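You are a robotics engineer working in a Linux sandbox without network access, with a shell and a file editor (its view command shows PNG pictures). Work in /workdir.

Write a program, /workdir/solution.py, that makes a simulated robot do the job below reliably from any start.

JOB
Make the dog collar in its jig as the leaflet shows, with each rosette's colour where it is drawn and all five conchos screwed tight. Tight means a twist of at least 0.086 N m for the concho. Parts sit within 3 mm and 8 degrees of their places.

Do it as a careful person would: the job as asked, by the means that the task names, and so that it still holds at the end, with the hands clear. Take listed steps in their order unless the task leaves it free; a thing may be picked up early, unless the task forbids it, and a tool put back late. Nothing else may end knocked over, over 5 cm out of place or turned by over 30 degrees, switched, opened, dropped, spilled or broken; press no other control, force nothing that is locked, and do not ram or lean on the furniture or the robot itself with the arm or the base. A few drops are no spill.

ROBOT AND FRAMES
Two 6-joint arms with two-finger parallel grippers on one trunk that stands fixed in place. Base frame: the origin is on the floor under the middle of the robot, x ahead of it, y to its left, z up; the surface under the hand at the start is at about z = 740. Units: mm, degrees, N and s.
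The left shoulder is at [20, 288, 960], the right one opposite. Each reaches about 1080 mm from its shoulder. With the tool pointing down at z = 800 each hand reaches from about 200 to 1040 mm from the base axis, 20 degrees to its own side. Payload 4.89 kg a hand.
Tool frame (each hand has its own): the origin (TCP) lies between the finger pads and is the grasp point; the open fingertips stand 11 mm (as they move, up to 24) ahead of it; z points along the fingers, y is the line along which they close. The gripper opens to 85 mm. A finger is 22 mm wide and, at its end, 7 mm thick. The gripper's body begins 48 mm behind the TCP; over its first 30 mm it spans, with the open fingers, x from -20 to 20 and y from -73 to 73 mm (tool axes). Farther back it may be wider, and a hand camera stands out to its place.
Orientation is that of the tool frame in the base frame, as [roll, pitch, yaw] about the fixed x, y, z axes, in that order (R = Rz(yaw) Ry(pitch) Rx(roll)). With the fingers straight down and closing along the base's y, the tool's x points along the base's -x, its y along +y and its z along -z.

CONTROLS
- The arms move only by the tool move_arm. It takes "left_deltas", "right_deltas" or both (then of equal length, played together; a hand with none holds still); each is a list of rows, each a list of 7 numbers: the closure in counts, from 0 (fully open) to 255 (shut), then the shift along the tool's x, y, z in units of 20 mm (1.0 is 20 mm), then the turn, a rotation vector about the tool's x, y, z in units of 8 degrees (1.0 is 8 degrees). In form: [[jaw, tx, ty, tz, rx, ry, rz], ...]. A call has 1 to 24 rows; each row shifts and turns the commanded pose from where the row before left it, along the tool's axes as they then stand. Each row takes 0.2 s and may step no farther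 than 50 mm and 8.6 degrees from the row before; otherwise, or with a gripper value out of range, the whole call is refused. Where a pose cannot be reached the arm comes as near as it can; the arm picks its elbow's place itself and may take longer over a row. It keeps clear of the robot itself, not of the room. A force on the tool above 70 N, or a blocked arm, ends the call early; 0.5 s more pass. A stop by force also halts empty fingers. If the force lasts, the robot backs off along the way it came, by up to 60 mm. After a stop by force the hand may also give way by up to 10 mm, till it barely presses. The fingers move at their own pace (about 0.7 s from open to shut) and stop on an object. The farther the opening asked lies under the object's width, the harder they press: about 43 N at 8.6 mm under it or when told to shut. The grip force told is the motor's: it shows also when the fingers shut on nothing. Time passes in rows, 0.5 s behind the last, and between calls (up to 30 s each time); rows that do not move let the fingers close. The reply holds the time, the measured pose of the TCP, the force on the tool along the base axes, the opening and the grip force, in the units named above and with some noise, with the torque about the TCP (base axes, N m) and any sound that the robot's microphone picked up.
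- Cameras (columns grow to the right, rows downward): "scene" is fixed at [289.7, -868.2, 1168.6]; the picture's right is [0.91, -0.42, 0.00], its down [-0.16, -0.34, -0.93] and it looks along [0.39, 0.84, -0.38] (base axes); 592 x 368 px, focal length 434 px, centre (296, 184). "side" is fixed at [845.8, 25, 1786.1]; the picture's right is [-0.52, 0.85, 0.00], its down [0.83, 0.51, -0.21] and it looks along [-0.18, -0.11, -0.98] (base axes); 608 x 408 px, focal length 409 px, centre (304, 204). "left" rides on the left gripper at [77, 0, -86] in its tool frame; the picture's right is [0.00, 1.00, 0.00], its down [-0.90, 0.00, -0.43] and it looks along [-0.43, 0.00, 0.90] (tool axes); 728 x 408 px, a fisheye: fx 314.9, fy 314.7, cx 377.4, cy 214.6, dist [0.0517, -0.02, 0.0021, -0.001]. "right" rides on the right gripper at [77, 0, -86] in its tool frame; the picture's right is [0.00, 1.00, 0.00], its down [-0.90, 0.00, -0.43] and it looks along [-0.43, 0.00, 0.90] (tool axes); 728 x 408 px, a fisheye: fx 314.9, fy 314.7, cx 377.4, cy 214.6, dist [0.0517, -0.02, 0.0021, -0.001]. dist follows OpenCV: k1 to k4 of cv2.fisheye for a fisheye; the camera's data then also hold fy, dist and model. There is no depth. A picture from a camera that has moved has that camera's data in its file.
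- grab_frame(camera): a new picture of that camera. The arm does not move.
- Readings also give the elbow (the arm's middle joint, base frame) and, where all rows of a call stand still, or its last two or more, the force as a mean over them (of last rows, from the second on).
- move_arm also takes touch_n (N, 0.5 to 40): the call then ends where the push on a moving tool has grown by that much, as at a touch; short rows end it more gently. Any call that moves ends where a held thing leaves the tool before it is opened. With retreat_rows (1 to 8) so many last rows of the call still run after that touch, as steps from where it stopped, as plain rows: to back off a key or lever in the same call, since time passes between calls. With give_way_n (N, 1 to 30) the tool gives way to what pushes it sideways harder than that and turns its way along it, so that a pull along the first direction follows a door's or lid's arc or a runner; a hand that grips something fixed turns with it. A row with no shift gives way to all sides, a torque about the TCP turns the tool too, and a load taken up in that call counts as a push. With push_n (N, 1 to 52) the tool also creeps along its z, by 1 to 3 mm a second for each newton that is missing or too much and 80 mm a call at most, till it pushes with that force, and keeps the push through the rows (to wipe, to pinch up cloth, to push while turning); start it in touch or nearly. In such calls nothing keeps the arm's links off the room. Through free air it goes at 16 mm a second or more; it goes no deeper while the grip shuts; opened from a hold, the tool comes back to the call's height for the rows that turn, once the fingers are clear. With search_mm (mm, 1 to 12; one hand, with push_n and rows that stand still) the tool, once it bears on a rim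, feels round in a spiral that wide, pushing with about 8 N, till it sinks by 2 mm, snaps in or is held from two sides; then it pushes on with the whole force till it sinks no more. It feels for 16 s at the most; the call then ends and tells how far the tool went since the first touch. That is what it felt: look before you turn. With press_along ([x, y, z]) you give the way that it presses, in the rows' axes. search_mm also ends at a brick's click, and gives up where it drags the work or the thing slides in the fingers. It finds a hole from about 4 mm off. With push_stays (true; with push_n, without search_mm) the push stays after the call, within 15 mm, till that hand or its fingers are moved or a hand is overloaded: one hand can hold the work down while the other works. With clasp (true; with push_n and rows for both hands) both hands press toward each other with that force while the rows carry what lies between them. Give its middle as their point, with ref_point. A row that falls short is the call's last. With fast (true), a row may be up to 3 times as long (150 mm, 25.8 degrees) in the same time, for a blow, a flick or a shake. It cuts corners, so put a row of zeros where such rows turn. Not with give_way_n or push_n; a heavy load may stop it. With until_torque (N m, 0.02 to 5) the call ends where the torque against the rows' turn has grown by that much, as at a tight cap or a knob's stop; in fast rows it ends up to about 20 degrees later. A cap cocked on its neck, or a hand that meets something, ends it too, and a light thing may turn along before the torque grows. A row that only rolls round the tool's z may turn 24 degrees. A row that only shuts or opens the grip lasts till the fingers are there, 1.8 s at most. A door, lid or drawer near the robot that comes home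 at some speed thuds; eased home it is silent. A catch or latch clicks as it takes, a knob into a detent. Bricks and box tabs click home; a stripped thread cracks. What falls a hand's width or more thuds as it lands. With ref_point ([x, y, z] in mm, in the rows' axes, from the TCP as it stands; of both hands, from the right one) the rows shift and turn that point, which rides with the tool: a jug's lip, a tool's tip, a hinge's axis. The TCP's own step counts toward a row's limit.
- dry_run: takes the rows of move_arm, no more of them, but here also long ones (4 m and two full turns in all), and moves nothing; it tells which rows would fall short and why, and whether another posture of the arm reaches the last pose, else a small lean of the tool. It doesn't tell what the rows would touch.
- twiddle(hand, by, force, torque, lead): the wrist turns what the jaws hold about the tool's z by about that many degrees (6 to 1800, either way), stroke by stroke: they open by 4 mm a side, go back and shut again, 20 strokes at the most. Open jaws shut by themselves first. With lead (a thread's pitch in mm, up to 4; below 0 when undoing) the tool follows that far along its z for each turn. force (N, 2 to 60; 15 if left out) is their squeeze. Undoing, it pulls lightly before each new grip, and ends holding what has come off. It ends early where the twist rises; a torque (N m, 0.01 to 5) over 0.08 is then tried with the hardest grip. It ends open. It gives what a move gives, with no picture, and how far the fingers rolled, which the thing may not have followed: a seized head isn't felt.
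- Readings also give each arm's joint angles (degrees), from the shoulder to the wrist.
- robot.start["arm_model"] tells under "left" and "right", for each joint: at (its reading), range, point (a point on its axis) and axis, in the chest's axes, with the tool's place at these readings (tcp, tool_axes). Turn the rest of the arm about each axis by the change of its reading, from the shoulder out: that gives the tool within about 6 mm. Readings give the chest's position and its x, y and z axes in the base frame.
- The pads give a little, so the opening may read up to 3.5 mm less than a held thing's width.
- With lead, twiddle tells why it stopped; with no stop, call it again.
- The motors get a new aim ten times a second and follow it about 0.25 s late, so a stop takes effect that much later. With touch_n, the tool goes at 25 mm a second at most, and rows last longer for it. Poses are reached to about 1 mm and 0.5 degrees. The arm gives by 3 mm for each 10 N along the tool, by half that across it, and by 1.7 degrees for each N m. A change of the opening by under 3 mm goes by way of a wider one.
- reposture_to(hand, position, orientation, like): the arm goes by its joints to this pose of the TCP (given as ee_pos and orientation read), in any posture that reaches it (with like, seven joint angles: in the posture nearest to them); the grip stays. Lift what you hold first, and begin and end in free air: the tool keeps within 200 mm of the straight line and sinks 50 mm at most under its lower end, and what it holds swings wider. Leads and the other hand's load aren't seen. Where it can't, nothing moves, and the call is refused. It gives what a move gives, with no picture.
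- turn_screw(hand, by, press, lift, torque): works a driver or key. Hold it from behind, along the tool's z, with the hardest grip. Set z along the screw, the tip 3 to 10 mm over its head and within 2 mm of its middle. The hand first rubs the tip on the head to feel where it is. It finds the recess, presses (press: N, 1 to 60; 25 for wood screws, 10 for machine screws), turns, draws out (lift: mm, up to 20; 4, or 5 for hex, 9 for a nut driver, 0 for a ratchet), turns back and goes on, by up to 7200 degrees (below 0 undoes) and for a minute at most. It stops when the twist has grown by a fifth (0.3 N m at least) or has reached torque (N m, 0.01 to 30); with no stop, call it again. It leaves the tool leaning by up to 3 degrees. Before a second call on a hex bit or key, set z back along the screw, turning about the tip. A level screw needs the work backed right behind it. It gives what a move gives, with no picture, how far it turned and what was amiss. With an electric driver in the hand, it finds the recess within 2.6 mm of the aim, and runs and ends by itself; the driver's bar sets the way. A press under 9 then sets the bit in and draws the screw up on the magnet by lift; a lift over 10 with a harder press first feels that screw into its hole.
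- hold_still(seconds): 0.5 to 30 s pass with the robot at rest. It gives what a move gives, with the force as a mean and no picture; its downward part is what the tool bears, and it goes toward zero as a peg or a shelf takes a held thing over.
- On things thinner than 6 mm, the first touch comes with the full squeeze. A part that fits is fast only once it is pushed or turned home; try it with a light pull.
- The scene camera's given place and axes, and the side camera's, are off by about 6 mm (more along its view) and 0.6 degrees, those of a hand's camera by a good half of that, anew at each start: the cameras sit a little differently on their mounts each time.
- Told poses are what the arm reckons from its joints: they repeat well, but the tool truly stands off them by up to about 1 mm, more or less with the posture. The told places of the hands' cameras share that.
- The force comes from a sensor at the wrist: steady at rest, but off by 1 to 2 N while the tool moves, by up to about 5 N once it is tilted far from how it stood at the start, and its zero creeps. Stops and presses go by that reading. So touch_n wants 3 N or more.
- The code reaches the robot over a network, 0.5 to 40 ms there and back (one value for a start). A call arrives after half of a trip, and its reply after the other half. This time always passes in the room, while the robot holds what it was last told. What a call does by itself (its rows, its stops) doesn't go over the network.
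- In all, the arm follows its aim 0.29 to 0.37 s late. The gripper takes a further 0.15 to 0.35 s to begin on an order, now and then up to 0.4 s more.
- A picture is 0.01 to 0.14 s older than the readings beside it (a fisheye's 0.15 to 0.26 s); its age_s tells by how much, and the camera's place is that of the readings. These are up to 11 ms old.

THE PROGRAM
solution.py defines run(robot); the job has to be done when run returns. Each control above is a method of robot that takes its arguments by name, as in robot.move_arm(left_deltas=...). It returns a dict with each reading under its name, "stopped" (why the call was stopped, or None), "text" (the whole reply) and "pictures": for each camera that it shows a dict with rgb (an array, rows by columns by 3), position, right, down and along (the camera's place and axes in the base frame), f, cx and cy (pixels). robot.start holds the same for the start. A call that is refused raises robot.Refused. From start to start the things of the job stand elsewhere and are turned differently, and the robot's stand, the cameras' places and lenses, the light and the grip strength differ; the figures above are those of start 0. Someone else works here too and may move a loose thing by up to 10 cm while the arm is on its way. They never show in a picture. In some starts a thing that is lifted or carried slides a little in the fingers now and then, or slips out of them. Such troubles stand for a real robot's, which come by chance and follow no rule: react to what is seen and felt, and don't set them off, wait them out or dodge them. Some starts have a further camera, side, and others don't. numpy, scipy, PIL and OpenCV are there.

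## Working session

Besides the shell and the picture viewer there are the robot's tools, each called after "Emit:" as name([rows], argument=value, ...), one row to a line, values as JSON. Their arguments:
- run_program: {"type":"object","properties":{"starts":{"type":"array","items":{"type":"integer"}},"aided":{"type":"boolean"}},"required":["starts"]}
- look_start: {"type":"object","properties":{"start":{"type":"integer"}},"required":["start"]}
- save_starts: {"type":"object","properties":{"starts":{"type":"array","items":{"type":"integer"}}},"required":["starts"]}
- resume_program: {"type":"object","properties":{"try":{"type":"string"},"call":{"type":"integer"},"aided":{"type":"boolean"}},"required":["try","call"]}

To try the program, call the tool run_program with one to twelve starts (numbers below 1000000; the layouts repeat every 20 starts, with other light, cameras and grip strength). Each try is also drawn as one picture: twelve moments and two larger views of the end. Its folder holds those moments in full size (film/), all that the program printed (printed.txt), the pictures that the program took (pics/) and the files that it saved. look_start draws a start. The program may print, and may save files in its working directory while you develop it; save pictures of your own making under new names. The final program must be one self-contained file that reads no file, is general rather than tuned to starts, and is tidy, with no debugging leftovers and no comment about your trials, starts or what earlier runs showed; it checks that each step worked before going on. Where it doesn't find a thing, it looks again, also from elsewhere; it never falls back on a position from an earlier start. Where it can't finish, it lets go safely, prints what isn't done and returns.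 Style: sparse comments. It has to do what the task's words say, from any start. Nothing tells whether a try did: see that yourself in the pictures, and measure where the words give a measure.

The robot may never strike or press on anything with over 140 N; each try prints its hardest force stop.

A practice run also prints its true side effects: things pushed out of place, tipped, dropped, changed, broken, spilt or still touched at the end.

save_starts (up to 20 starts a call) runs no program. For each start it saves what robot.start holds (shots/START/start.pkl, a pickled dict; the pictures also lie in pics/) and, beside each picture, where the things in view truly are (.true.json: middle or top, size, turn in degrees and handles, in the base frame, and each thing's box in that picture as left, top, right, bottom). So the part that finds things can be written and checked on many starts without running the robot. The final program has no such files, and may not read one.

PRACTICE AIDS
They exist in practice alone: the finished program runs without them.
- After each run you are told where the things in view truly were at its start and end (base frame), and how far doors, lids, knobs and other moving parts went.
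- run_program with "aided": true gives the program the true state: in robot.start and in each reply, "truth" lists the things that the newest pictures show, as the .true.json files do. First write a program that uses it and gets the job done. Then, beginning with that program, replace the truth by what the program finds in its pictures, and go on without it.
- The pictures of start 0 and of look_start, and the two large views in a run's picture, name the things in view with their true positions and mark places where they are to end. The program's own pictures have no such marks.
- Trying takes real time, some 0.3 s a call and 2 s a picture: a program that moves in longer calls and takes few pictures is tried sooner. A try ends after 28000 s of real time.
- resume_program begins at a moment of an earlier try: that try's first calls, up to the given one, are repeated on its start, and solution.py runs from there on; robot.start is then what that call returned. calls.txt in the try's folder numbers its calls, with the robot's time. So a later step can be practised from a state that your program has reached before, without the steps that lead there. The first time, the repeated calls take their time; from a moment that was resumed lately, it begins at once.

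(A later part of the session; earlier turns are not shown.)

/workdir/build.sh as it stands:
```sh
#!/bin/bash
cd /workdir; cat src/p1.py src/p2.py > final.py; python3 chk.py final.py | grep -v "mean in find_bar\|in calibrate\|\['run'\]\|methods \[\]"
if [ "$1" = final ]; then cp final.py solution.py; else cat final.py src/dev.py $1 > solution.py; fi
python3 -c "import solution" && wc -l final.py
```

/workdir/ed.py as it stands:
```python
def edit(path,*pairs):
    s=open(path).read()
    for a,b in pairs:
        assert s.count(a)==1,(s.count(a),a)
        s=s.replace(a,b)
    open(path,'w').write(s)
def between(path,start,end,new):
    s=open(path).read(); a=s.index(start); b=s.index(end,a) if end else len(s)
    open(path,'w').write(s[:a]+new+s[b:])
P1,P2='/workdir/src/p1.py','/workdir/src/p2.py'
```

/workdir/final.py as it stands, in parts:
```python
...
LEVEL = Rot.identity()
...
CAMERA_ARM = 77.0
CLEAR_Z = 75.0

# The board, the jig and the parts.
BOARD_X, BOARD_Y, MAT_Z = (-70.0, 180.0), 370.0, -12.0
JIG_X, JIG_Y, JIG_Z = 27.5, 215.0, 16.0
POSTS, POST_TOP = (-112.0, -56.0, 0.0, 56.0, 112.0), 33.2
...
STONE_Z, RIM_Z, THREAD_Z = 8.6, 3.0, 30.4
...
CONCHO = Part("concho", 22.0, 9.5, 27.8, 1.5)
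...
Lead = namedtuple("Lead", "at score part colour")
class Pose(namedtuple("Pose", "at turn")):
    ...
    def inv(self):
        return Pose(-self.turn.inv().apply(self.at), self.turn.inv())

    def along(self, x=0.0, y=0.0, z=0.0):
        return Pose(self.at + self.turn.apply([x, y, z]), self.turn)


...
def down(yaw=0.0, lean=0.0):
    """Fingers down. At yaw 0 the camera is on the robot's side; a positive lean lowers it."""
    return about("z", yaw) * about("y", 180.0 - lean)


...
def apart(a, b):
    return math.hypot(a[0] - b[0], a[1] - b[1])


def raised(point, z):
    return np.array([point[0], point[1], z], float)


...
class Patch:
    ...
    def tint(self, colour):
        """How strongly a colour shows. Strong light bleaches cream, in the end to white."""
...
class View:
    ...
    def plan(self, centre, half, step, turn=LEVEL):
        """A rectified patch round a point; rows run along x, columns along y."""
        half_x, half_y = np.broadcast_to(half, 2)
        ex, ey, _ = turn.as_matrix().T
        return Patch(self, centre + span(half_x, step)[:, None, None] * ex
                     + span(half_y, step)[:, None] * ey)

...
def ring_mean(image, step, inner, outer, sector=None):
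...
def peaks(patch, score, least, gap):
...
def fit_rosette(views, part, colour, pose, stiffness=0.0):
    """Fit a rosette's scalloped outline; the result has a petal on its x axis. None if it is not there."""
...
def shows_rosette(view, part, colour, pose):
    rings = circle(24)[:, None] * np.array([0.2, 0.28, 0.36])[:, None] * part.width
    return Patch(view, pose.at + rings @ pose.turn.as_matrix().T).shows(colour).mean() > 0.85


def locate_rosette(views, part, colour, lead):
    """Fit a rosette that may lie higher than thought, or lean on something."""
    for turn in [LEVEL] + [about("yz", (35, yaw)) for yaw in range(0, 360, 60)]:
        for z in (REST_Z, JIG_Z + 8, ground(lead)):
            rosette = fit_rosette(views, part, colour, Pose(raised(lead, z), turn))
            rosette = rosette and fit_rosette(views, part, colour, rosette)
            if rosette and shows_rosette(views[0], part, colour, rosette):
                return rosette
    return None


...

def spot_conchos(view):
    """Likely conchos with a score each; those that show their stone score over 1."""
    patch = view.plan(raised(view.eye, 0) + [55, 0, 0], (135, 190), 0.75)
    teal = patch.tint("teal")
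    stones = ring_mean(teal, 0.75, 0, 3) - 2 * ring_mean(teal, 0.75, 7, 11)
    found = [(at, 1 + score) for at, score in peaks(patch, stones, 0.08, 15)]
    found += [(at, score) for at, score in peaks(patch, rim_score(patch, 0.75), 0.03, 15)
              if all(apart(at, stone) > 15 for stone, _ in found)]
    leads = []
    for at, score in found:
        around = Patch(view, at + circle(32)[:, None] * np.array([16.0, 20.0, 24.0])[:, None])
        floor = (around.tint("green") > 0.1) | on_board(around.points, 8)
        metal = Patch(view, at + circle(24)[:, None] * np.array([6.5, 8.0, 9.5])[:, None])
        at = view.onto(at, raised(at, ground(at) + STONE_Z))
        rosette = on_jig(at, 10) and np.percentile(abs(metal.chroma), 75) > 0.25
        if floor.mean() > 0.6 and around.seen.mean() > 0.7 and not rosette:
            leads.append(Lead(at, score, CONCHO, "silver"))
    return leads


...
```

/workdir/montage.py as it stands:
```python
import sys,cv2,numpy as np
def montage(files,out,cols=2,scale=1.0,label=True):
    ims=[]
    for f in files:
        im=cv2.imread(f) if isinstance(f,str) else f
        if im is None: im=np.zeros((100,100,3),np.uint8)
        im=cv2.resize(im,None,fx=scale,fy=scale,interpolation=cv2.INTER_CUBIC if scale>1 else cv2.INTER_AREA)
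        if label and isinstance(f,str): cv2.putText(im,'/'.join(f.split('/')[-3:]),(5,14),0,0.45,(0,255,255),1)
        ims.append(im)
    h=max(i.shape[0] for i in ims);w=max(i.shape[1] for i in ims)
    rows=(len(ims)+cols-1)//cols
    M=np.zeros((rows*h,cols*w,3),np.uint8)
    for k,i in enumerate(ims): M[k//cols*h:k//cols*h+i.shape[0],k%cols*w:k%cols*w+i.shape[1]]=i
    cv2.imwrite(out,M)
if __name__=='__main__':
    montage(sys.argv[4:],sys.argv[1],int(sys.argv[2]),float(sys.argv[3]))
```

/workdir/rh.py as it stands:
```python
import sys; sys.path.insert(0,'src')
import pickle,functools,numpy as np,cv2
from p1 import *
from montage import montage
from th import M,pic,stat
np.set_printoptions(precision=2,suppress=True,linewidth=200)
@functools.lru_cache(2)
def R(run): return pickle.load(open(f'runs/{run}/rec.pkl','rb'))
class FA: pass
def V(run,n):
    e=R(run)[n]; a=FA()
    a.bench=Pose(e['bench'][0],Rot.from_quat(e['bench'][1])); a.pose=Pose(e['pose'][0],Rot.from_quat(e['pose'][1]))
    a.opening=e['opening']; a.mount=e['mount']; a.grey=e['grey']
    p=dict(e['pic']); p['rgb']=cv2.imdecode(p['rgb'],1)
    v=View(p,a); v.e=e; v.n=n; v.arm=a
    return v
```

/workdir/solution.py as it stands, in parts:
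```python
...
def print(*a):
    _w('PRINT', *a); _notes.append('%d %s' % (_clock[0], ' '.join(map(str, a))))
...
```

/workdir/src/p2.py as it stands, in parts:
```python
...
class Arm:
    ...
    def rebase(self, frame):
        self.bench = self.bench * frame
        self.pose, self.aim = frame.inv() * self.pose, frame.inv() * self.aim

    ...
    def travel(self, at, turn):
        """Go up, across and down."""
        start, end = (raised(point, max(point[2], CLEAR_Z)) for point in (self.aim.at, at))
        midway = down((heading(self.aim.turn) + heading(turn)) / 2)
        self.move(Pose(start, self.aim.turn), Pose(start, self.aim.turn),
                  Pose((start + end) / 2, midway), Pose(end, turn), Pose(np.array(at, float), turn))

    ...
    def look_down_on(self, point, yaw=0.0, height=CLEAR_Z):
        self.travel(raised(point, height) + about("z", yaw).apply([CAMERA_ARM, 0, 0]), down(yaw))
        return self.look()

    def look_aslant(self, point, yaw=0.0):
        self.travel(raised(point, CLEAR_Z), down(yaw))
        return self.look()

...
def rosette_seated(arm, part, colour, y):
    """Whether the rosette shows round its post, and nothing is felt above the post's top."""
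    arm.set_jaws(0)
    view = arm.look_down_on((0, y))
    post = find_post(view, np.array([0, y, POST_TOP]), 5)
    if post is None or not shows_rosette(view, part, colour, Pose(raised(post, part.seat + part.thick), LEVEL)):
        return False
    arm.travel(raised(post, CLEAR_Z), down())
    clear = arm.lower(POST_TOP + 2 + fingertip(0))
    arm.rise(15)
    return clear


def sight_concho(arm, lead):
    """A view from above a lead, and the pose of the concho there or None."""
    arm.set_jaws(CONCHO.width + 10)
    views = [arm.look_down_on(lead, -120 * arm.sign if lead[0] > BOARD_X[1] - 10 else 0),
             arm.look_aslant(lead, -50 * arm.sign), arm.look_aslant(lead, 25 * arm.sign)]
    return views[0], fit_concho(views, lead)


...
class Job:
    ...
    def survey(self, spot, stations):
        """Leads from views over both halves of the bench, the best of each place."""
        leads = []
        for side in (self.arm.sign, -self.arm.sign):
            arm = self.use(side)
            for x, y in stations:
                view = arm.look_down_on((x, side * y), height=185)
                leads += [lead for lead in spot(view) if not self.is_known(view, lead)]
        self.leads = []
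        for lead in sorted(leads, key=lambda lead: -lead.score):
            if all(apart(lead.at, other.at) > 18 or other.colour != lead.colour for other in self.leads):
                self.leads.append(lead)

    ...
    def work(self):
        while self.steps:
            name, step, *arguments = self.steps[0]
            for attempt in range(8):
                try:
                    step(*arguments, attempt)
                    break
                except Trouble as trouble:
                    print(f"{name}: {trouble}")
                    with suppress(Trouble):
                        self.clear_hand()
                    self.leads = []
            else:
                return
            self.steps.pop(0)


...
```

View /workdir/v/a.png

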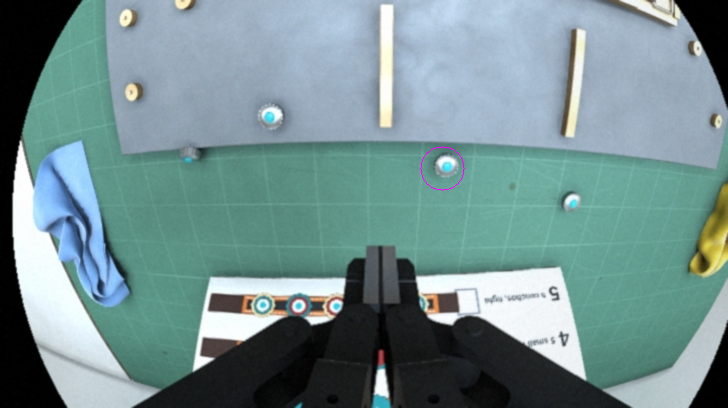

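```bash
cd /workdir && python3 - <<'EOF'
from ed import *
edit(P1,
('''CLEAR_Z = 75.0
''','''CLEAR_Z, SURVEY_Z = 75.0, 185.0
'''),
('''BOARD_X, BOARD_Y, MAT_Z = (-70.0, 180.0), 370.0, -12.0
''','''BOARD_X, BOARD_Y, MAT_Z, LEAFLET_X = (-70.0, 180.0), 370.0, -12.0, 290.0
'''),
('''np.array([0.2, 0.28, 0.36])[:, None] * part.width''','''np.array([0.22, 0.29, 0.36])[:, None] * part.width'''),
('''            if rosette and shows_rosette(views[0], part, colour, rosette):
                return rosette
    return None
''','''            if rosette and any(shows_rosette(view, part, colour, rosette) for view in views):
                return rosette
    return None


def rosette_on(view, part, colour, post):
    """Whether a rosette lies round a post, by its outline or its colour; glare may hide either."""
    top = Pose(raised(post, part.seat + part.thick), LEVEL)
    outline = fit_rosette([view], part, colour, top.along(z=-part.thick / 2), 3.0)
    return bool(outline and apart(outline.at, post) < 2.5) or shows_rosette(view, part, colour, top)
'''),
('''def spot_conchos(view):
''','''def spot_strays(view):
    """Small things on the mat, as far as the camera sees."""
    patch = view.plan(raised(view.eye, MAT_Z + CONCHO.thick / 2) + [120, 0, 0], (260, 360), 2.0)
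    green = patch.tint("green") * patch.seen
    around = np.min([ring_mean(green, 2.0, 18, 26, sector) for sector in range(0, 360, 45)], axis=0)
    return peaks(patch, (around - ring_mean(green, 2.0, 0, 7)) / (around + 0.05), 0.55, 20)


def spot_conchos(view):
'''),
('''    leads = []
    for at, score in found:
        around = Patch''','''    leads = [Lead(raised(at, MAT_Z + STONE_Z), score / 10, CONCHO, "silver") for at, score in spot_strays(view)]
    for at, score in found:
        around = Patch'''))
edit(P2,
('''        """Go up, across and down."""
        start, end = (raised(point, max(point[2], CLEAR_Z)) for point in (self.aim.at, at))
''','''        """Go up, across and down; higher where the leaflet may be in the way."""
        height = SURVEY_Z if max(self.aim.at[0], at[0]) > LEAFLET_X else CLEAR_Z
        start, end = (raised(point, max(point[2], height)) for point in (self.aim.at, at))
'''),
('''    if post is None or not shows_rosette(view, part, colour, Pose(raised(post, part.seat + part.thick), LEVEL)):
''','''    if post is None or not rosette_on(view, part, colour, post):
'''),
('''    views = [arm.look_down_on(lead, -120 * arm.sign if lead[0] > BOARD_X[1] - 10 else 0),
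             arm.look_aslant''','''    yaw = 0 if lead[0] < BOARD_X[1] - 10 else -120 if lead[0] < LEAFLET_X else 120
    views = [arm.look_down_on(lead, yaw * arm.sign),
             arm.look_aslant'''),
('''(x, side * y), height=185)''','''(x, side * y), height=SURVEY_Z)'''))
EOF
grep -n "def sight_concho" -A8 src/p2.py; ./build.sh; cat reg.py | head -30; cat reg2.py | head -40; grep -n "SLIP\|TEXT" runs/033_start324/log.txt | cut -c1-200 | head; cat f_post.py
```

```text
432:def sight_concho(arm, lead):
433-    """A view from above a lead, and the pose of the concho there or None."""
434-    arm.set_jaws(CONCHO.width + 10)
435-    yaw = 0 if lead[0] < BOARD_X[1] - 10 else -120 if lead[0] < LEAFLET_X else 120
436-    views = [arm.look_down_on(lead, yaw * arm.sign),
437-             arm.look_aslant(lead, -50 * arm.sign), arm.look_aslant(lead, 25 * arm.sign)]
438-    return views[0], fit_concho(views, lead)
439-
440-
unused local profiles in fit_strip
unused local widened in find_post_row
1302 final.py
# regression of rosette perception on recorded views
from rh import *
import p1,re,glob,sys,os
from multiprocessing import Pool
PEGS={('large','cream'):[(115,330),(-30,330),(40,260)],('large','teal'):[(40,-260),(40,-330)],('small','red'):[(-30,260),(40,330),(115,-330)],('small','teal'):[(-30,-260),(-30,-330)]}
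def one(a):
    run,cols=a; out=[]
    for l in open(f'runs/{run}/log.txt'):
        m=re.search(r'locate_rosette \[\[V(\d+) V(\d+)\] (\w+) rosette (\w+) \[([^]]*)\]\] -> (.*)',l)
        if not m or m[4] not in cols: continue
        part=LARGE if m[3]=='large' else SMALL; lead=np.array(m[5].split(),float)
        peg=[p for p in PEGS[m[3],m[4]] if apart(p,lead)<8]
        r=p1.locate_rosette([V(run,int(m[1])),V(run,int(m[2]))],part,m[4],lead)
        out.append((run,int(m[1]),m[3],m[4],lead,peg[0] if peg else None,m[6]!='None',None if r is None else np.r_[r.at,tilt(r.turn)]))
    return out
if __name__=='__main__':
    cols=sys.argv[1].split(','); runs=sorted(os.path.basename(d) for p in sys.argv[2:] for d in glob.glob(f'runs/{p}_start*'))
    with Pool(os.cpu_count()) as P: res=sum(P.map(one,[(r,cols) for r in runs],1),[])
    pickle.dump(res,open('v/reg.pkl','wb'))
    print(len(res),'found',sum(r[7] is not None for r in res),'before',sum(r[6] for r in res))
    print('lost',[(r[0],r[1]) for r in res if r[6] and r[7] is None])
    print('new',[(r[0][-8:],r[1],r[7].round().tolist()) for r in res if not r[6] and r[7] is not None][:0])
    print('peg none',[(r[0],r[1]) for r in res if r[5] and r[7] is None])
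    E=np.array([r[7]-[*r[5],PEG_Z+(1.75 if r[2]=='large' else 1.5),0] for r in res if r[5] and r[7] is not None]); stat('peg',E); print('tilt>4',(E[:,3]>4).sum(),'|z|>2',(abs(E[:,2])>2).sum())
from rh import *
from held import held_cases
import p1,re,glob,sys,os
from multiprocessing import Pool
from reg import PEGS
def one(run):
    rec=R(run); s=[n for n,e in enumerate(rec) if 'survey' in e['by']][:2]
    leads=[l for n in s for l in p1.spot_rosettes(V(run,n))]
    sc=[]
    for (pn,c),ps in PEGS.items():
        for p in ps: sc.append(max([l.score for l in leads if l.part.name.startswith(pn) and l.colour==c and apart(l.at,p)<8],default=0))
    false=[round(l.score,2) for l in leads if not any(apart(l.at,p)<8 for p in PEGS[l.part.name[:5],l.colour])]
    seat=[]
    for n,e in enumerate(rec):
        if 'rosette_seated' in e['by']:
            v=V(run,n); y=min(POSTS,key=lambda y:abs(y-v.tool.at[1]))
            post=p1.find_post(v,np.array([0,y,POST_TOP]),5)
            if post is None: seat.append(-1); continue
            k=len(seat); part=LARGE if k<5 else SMALL; col=PATTERN[part][POSTS.index(y)]
            rings=circle(24)[:,None]*np.array([0.2,0.28,0.36])[:,None]*part.width
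            seat.append(round(float(Patch(v,raised(post,part.seat+part.thick)+rings).shows(col).mean()),2))
    H=[]
    for _,n,part,col,p,f,tr in held_cases([run]):
        r=p1.fit_rosette([V(run,n)],part,col,Pose(p[0],about('z',p[1])),3.0)
        H.append(None if r is None else np.r_[r.at-p[0],tilt(r.turn)])
    return run,min(sc),false,seat,H
if __name__=='__main__':
    runs=sorted(os.path.basename(d) for p in sys.argv[1:] for d in glob.glob(f'runs/{p}_start*'))
    with Pool(2) as P: res=P.map(one,runs,1)
    for run,m,false,seat,H in res: print(run,'min %.2f'%m,'false',len(false),max(false,default=0),'seat',min(seat),len(seat),'heldNone',sum(h is None for h in H))
    stat('held',[h for r in res for h in r[4] if h is not None])
34: 154.1     TEXT 99 ['every row is in reach']
51: 197.1     TEXT 130 ['every row is in reach']
66: 259.6     TEXT 176 ['every row is in reach']
82: 311.6     TEXT 213 ['every row is in reach']
98: 361.4     TEXT 248 ['every row is in reach']
114: 406.6     TEXT 279 ['every row is in reach']
130: 452.8     TEXT 310 ['every row is in reach']
146: 503.0     TEXT 347 ['every row is in reach']
162: 540.7     TEXT 376 ['every row is in reach']
178: 586.7     TEXT 409 ['every row is in reach']


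def _faults(spy):
    import random
    rng = random.Random(int(abs(spy.start['left_ee_pos'][0]) * 10))
    def work(self):
        S = self.steps
        self.steps = S[:4] + [S[4 + 2], S[4 + 3], S[4 + 4], S[9 + 2], S[9 + 3], S[9 + 4]] + S[-3:]
        self.mounted['silver'] = [-112.0, -56.0]
        _work(self)
    _work = Job.work; Job.work = work
    settle = Arm.settle; todo = [0.0, 1.6, 3.5]; rng.shuffle(todo); last = [False]
    def faulty(self, pose, angle):
        if self.load is CONCHO and todo and not last[0]:
            off = todo.pop(); a = rng.uniform(0, 6.28); last[0] = True
            self.move(Pose(pose.at + [off * math.cos(a), off * math.sin(a), rng.uniform(0, 4)], pose.turn))
            self.set_jaws(30); _w('FAULT drop', off, _s(self.pose))
            raise Trouble('injected drop %.1f' % off)
        return settle(self, pose, angle)
    Arm.settle = faulty
    _after(None, 'screw_on', lambda r, *a: last.__setitem__(0, False))
```

```bash
cd /workdir && awk '{print}' runs/033_start324/calls.txt | grep -n " 149[0-9]\.\| 150[0-2]\." | cut -c1-150 | head; python3 - <<'EOF'
from rh import *
rec=R('033_start324'); st={}
for e in rec:
    if e['t']<1495: st[e['side']]=(list(map(float,e['bench'][0])),list(map(float,e['bench'][1])),list(map(float,e['mount'])),complex(e['grey']))
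open('f_res.py','w').write('''

def _faults(spy):
    ST=%r
    pics={s: spy.r.grab_frame(camera=s)['pictures'][s] for s in ST}
    spy.start=dict(spy.r.hold_still(seconds=0.5),pictures=pics)
    _work = Job.work
    def work(self):
        for a in (self.left,self.right):
            at,q,m,g=ST[a.side]; a.rebase(a.bench.inv()*Pose(np.array(at),Rot.from_quat(q))); a.mount=np.array(m); a.grey=g
            a.jaw=255*(1-a.opening/85)
        self.steps=self.steps[-1:]
        self.mounted.update(silver=[-112.0,-56.0,56.0,112.0])
        self.pegs=[np.array([x,y,10.]) for x,y in [(115,330),(-30,330),(40,260),(40,-260),(40,-330),(-30,260),(40,330),(115,-330),(-30,-260),(-30,-330)]]
        _work(self)
    Job.work=work
'''%st)
EOF
./build.sh f_res.py; (python3 reg.py cream,teal,red 033 | cut -c1-300)
```

```text
1033:1033 1491.7 s move_arm
1034:1034 1493.4 s move_arm
1035:1035 1494.4 s hold_still
1036:1036 1494.4 s grab_frame
1037:1037 1496.6 s move_arm
1038:1038 1497.6 s hold_still
1039:1039 1497.6 s grab_frame
1040:1040 1500.5 s move_arm
1041:1041 1501.5 s hold_still
1042:1042 1501.6 s grab_frame
unused local profiles in fit_strip
unused local widened in find_post_row
1302 final.py
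125 found 124 before 123
lost []
new []
peg none []
peg 119 mean [-0.21 -0.04 -0.08  1.49] sd [0.35 0.33 0.54 0.75] min [-1.23 -0.74 -1.73  0.14] max [0.82 1.37 1.32 3.75]
tilt>4 0 |z|>2 0
```

Emit:
resume_program(try="033_start324", call=1036)

```text
start 324: the program ran to its end; ended at 2086 s after 402 calls; force stops 0; side effects: none; picture: runs/034_start324/film.png
truly, at the start (base frame, mm): face strap middle [620.0, 55.0, 764.0], turned -90.0 degrees; inlay strip middle [680.0, 55.0, 763.0], turned -90.0 degrees; large rosette middle [650.0, 385.0, 763.0], turned -90.0 degrees; large rosette middle [575.0, -205.0, 763.0], turned -90.0 degrees; large rosette middle [505.0, 385.0, 763.0], turned -90.0 degrees; large rosette middle [575.0, -275.0, 763.0], turned -90.0 degrees; large rosette middle [575.0, 315.0, 763.0], turned -90.0 degrees; small rosette middle [505.0, -205.0, 762.0], turned -90.0 degrees; small rosette middle [505.0, 315.0, 762.0], turned -90.0 degrees; small rosette middle [650.0, -275.0, 762.0], turned -90.0 degrees; small rosette middle [575.0, 385.0, 762.0], turned -90.0 degrees; small rosette middle [505.0, -275.0, 762.0], turned -90.0 degrees; concho middle [410.0, 188.0, 745.0], turned -51.0 degrees; concho middle [739.0, 358.0, 745.0], turned -117.0 degrees; concho middle [684.0, 432.0, 751.0], turned -11.0 degrees; concho middle [626.0, -210.0, 757.0], turned -161.0 degrees
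truly, at the end (base frame, mm): face strap middle [535.0, 55.0, 770.0], turned -90.0 degrees; inlay strip middle [535.0, 55.0, 772.0], turned -90.0 degrees; large rosette middle [536.0, 167.0, 775.0], turned -91.0 degrees; large rosette middle [535.0, 111.0, 775.0], turned -89.0 degrees; large rosette middle [535.0, -57.0, 775.0], turned -90.0 degrees; large rosette middle [535.0, -1.0, 775.0], turned -90.0 degrees; large rosette middle [536.0, 55.0, 775.0], turned -90.0 degrees; small rosette middle [535.0, 167.0, 778.0], turned -90.0 degrees; small rosette middle [536.0, 55.0, 778.0], turned -93.0 degrees; small rosette middle [535.0, -1.0, 778.0], turned -90.0 degrees; small rosette middle [535.0, 111.0, 778.0], turned -89.0 degrees; small rosette middle [536.0, -56.0, 778.0], turned -93.0 degrees; concho middle [535.0, 112.0, 785.0], turned -70.0 degrees; concho middle [535.0, 56.0, 785.0], turned -173.0 degrees; concho middle [536.0, 168.0, 785.0], turned -32.0 degrees; concho middle [535.0, 0.0, 785.0], turned -171.0 degrees
2086 The collar is made.
```

```bash
cd /workdir && grep -v "roll\|TEXT" runs/034_start324/log.txt | cut -c1-230 | head -90
```

```text
   0.0 > add_concho [. 0]
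1532.2 leads [L([14.0, 68.0] 1.13 cs) L([13.0, -66.0] 1.09 cs) L([-25.0, -83.0] 0.04 cs) L([-25.0, -25.0] 0.04 cs) L([-26.0, -170.0] 0.03 cs) L([-26.0, -194.0] 0.03 cs)]
1545.0 fit_concho [[V8 V9 V10] [ 13.1 -65.9  24.6]] -> None
1565.2 fit_concho [[V11 V12 V13] [14.  67.7 24.6]] -> None
1584.6 fit_concho [[V14 V15 V16] [-24.8 -83.3  24.6]] -> None
1597.2 fit_concho [[V17 V18 V19] [-24.8 -25.5  24.6]] -> None
1609.8 fit_concho [[V20 V21 V22] [ -26.4 -170.3   24.6]] -> None
1622.3 fit_concho [[V23 V24 V25] [ -25.7 -194.2   24.6]] -> None
1680.0 leads [L([12.0, -111.0] 1.34 cs) L([0.0, 74.0] 1.29 cs) L([1.0, -73.0] 1.26 cs) L([-9.0, -105.0] 1.24 cs) L([-15.0, -63.0] 1.19 cs) L([15.0, 48.0] 1.13 cs) L([317.0, -576.0] 1.09 cs) L([376.0, 243.0] 0.09 cs) L([-31.0, -160
1693.0 fit_concho [[V40 V41 V42] [ 0.2 73.9 24.6]] -> None
1705.5 fit_concho [[V43 V44 V45] [14.8 47.7 24.6]] -> P([0.21, 56.8, 33.34] h-0.00 t0.0)
1725.0 fit_concho [[V46 V47 V48] [  12.4 -111.1   24.6]] -> P([-0.59, -111.34, 33.5] h-0.00 t0.0)
1737.6 fit_concho [[V49 V50 V51] [  0.9 -73.   24.6]] -> None
1750.2 fit_concho [[V52 V53 V54] [  -9.3 -105.    24.6]] -> P([-0.43, -111.6, 33.37] h-0.00 t0.0)
1762.9 fit_concho [[V55 V56 V57] [-14.8 -62.8  24.6]] -> None
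1775.5 fit_concho [[V58 V59 V60] [ -31.  -160.2   24.6]] -> None
1788.1 fit_concho [[V61 V62 V63] [  23.3 -142.2   24.6]] -> None
1800.7 fit_concho [[V64 V65 V66] [ -18.2 -193.9   24.6]] -> None
1819.0 fit_concho [[V67 V68 V69] [ 23.  142.3  24.6]] -> None
1831.6 fit_concho [[V70 V71 V72] [ 23.  162.7  24.6]] -> None
1856.2 fit_concho [[V73 V74 V75] [ 317.  -576.1   -3.4]] -> None
1871.2 fit_concho [[V76 V77 V78] [ 74.1 -81.2   8.6]] -> None
1896.9 fit_concho [[V79 V80 V81] [375.7 243.5  -3.4]] -> P([374.16, 242.87, -7.25] h-180.00 t0.0)
1904.6   lower True 14.3 P([375.2, 243.05, 14.6] h0.10 t0.2) 31.5
1907.1   closed 20.5
1907.1 pick_up [left concho P([374.16, 242.87, -12.0] h-0.00 t0.0) 0 0] -> P([0.99, -0.0, 26.6] h0.10 t0.2)
1915.9   lower False 21.1 P([94.9, 188.95, 26.7] h-90.00 t0.1) 20.5
1924.4   lower False 23.2 P([94.8, 204.35, 25.3] h-90.10 t34.8) 30.4
1928.0   closed 20.5
1935.1   lower False 16.7 P([95.6, 169.65, 26.9] h-90.20 t54.7) 20.5
1938.4 right_concho [left V79 P([374.16, 242.87, -7.25] h-180.00 t0.0) [ 95. 190.   0.]] -> None
1954.0 fit_concho [[V82 V83 V84] [ 95.  190.    8.6]] -> P([94.67, 192.98, 9.85] h90.00 t80.0)
1962.0   lower True 28.6 P([94.2, 191.05, 28.6] h-90.10 t0.0) 32.4
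1964.6   closed 20.5
1964.6 pick_up [left concho P([94.67, 191.26, 2.55] h-0.00 t0.0) -90.00 0] -> P([0.21, 0.0, 26.05] h-90.10 t0.0)
1973.4   lower False 14.1 P([95.0, 175.05, 24.6] h-89.62 t50.1) 20.5
1976.0 right_concho [left V82 P([94.67, 192.98, 9.85] h90.00 t80.0) [ 95. 190.   0.]] -> None
1991.5 fit_concho [[V85 V86 V87] [ 95.  190.    8.6]] -> P([94.7, 182.5, 5.3] h-0.00 t0.0)
1997.1   lower True 25.6 P([95.1, 182.65, 25.6] h0.20 t0.1) 32.4
1999.8   closed 20.5
1999.8 pick_up [left concho P([94.7, 182.5, 0.0] h-0.00 t0.0) 0 0] -> P([0.45, -0.0, 25.6] h0.20 t0.1)
2003.3 find_post [V88 [ 0.   0.  33.2] 4.50] -> [ 0.6  0.7 33.2]
2013.7   settle [ 0.1 -0.2  0.4] -0.10
2015.8   lower False 52.8 P([1.4, 0.75, 53.9] h0.10 t0.2) 20.5
2017.1 thread [left P([0.45, 0.0, 25.6] h0.20 t0.2) P([0.6, 0.7, 33.2] h-0.00 t0.0) 6 1.60] -> True
2017.1 place_concho [left P([0.45, -0.0, 25.6] h0.20 t0.1) 0.00] -> [ 0.6  0.7 33.2]
2075.9 tighten [left [ 0.6  0.7 54.5]] -> True
2079.0 concho_on_post [left [ 0.6  0.7 33.2]] -> True
2079.0 add_concho [. 0] -> None
2086.2 PRINT The collar is made.
```

View /workdir/runs/034_start324/film.png

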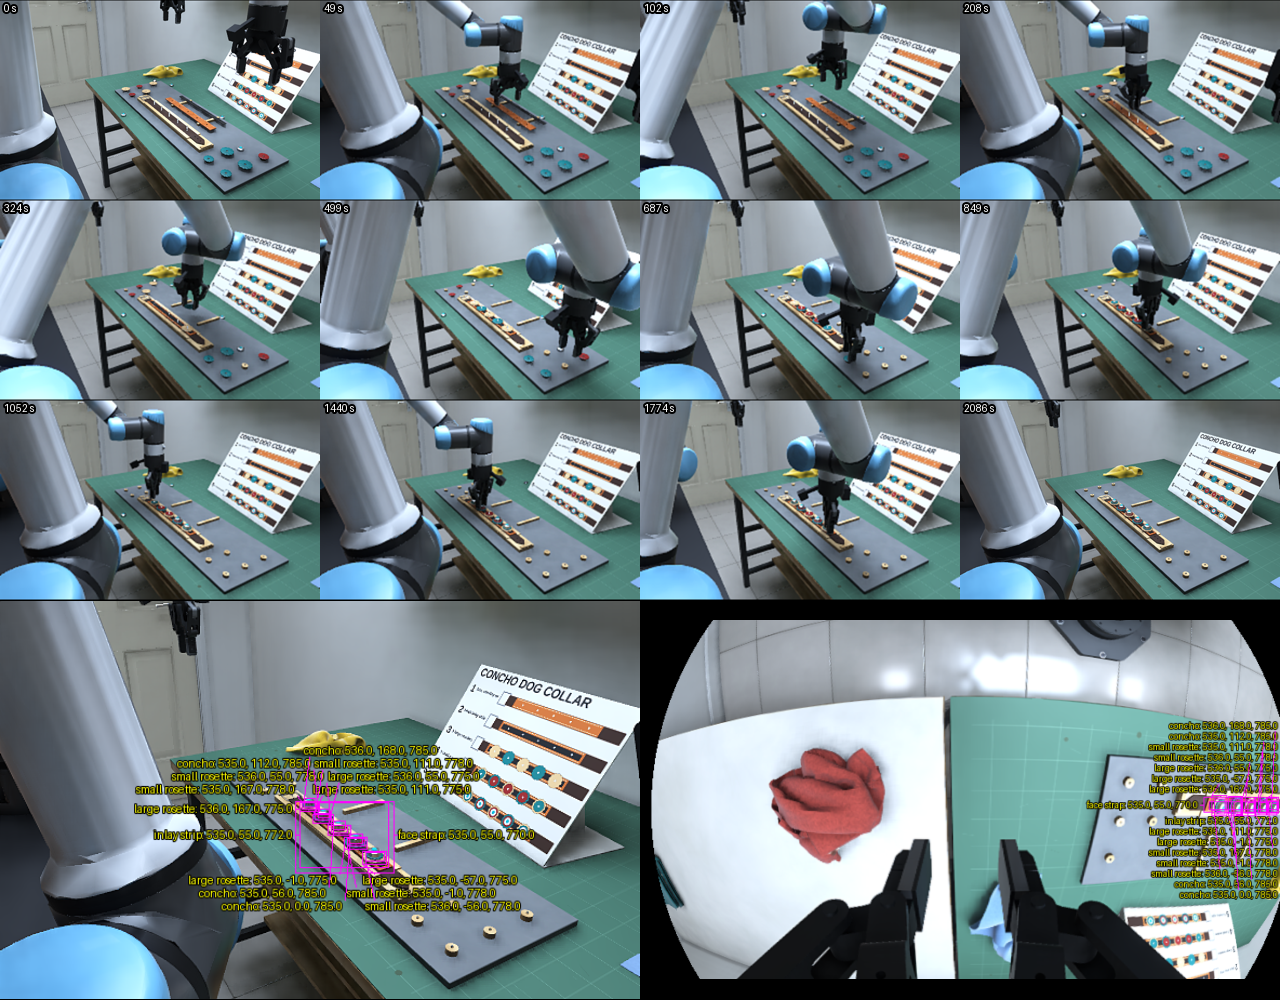

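```bash
cd /workdir && python3 - <<'EOF'
from ed import *
edit(P2,
('''                except Trouble as trouble:
                    print(f"{name}: {trouble}")''','''                except (Trouble, ValueError) as trouble:
                    print(f"{name}: {trouble}")'''),
('''    views = [arm.look_down_on(lead, yaw * arm.sign),
             arm.look_aslant(lead, -50 * arm.sign), arm.look_aslant(lead, 25 * arm.sign)]
''','''    views = [arm.look_down_on(lead, yaw * arm.sign)] + [arm.look_aslant(lead, turn * arm.sign) for turn in (-50, 25)]
'''))
EOF
./build.sh final; awk 'length>120' solution.py | wc -l; cmp final.py solution.py && cp src/p1.py src/p1_035.py && cp src/p2.py src/p2_035.py; tail -25 solution.py
```

```text
unused local profiles in fit_strip
unused local widened in find_post_row
1301 final.py
0
            name, step, *arguments = self.steps[0]
            for attempt in range(8):
                try:
                    step(*arguments, attempt)
                    break
                except (Trouble, ValueError) as trouble:
                    print(f"{name}: {trouble}")
                    with suppress(Trouble):
                        self.clear_hand()
                    self.leads = []
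            else:
                return
            self.steps.pop(0)


def run(robot):
    job = Job(robot)
    try:
        job.work()
    except robot.Refused as refusal:
        print(f"The robot refused a call: {refusal}")
    for finish in (job.clear_hand, job.arm.park):
        with suppress(Trouble, robot.Refused):
            finish()
    print("Not done: " + ", ".join(step[0] for step in job.steps) if job.steps else "The collar is made.")
```

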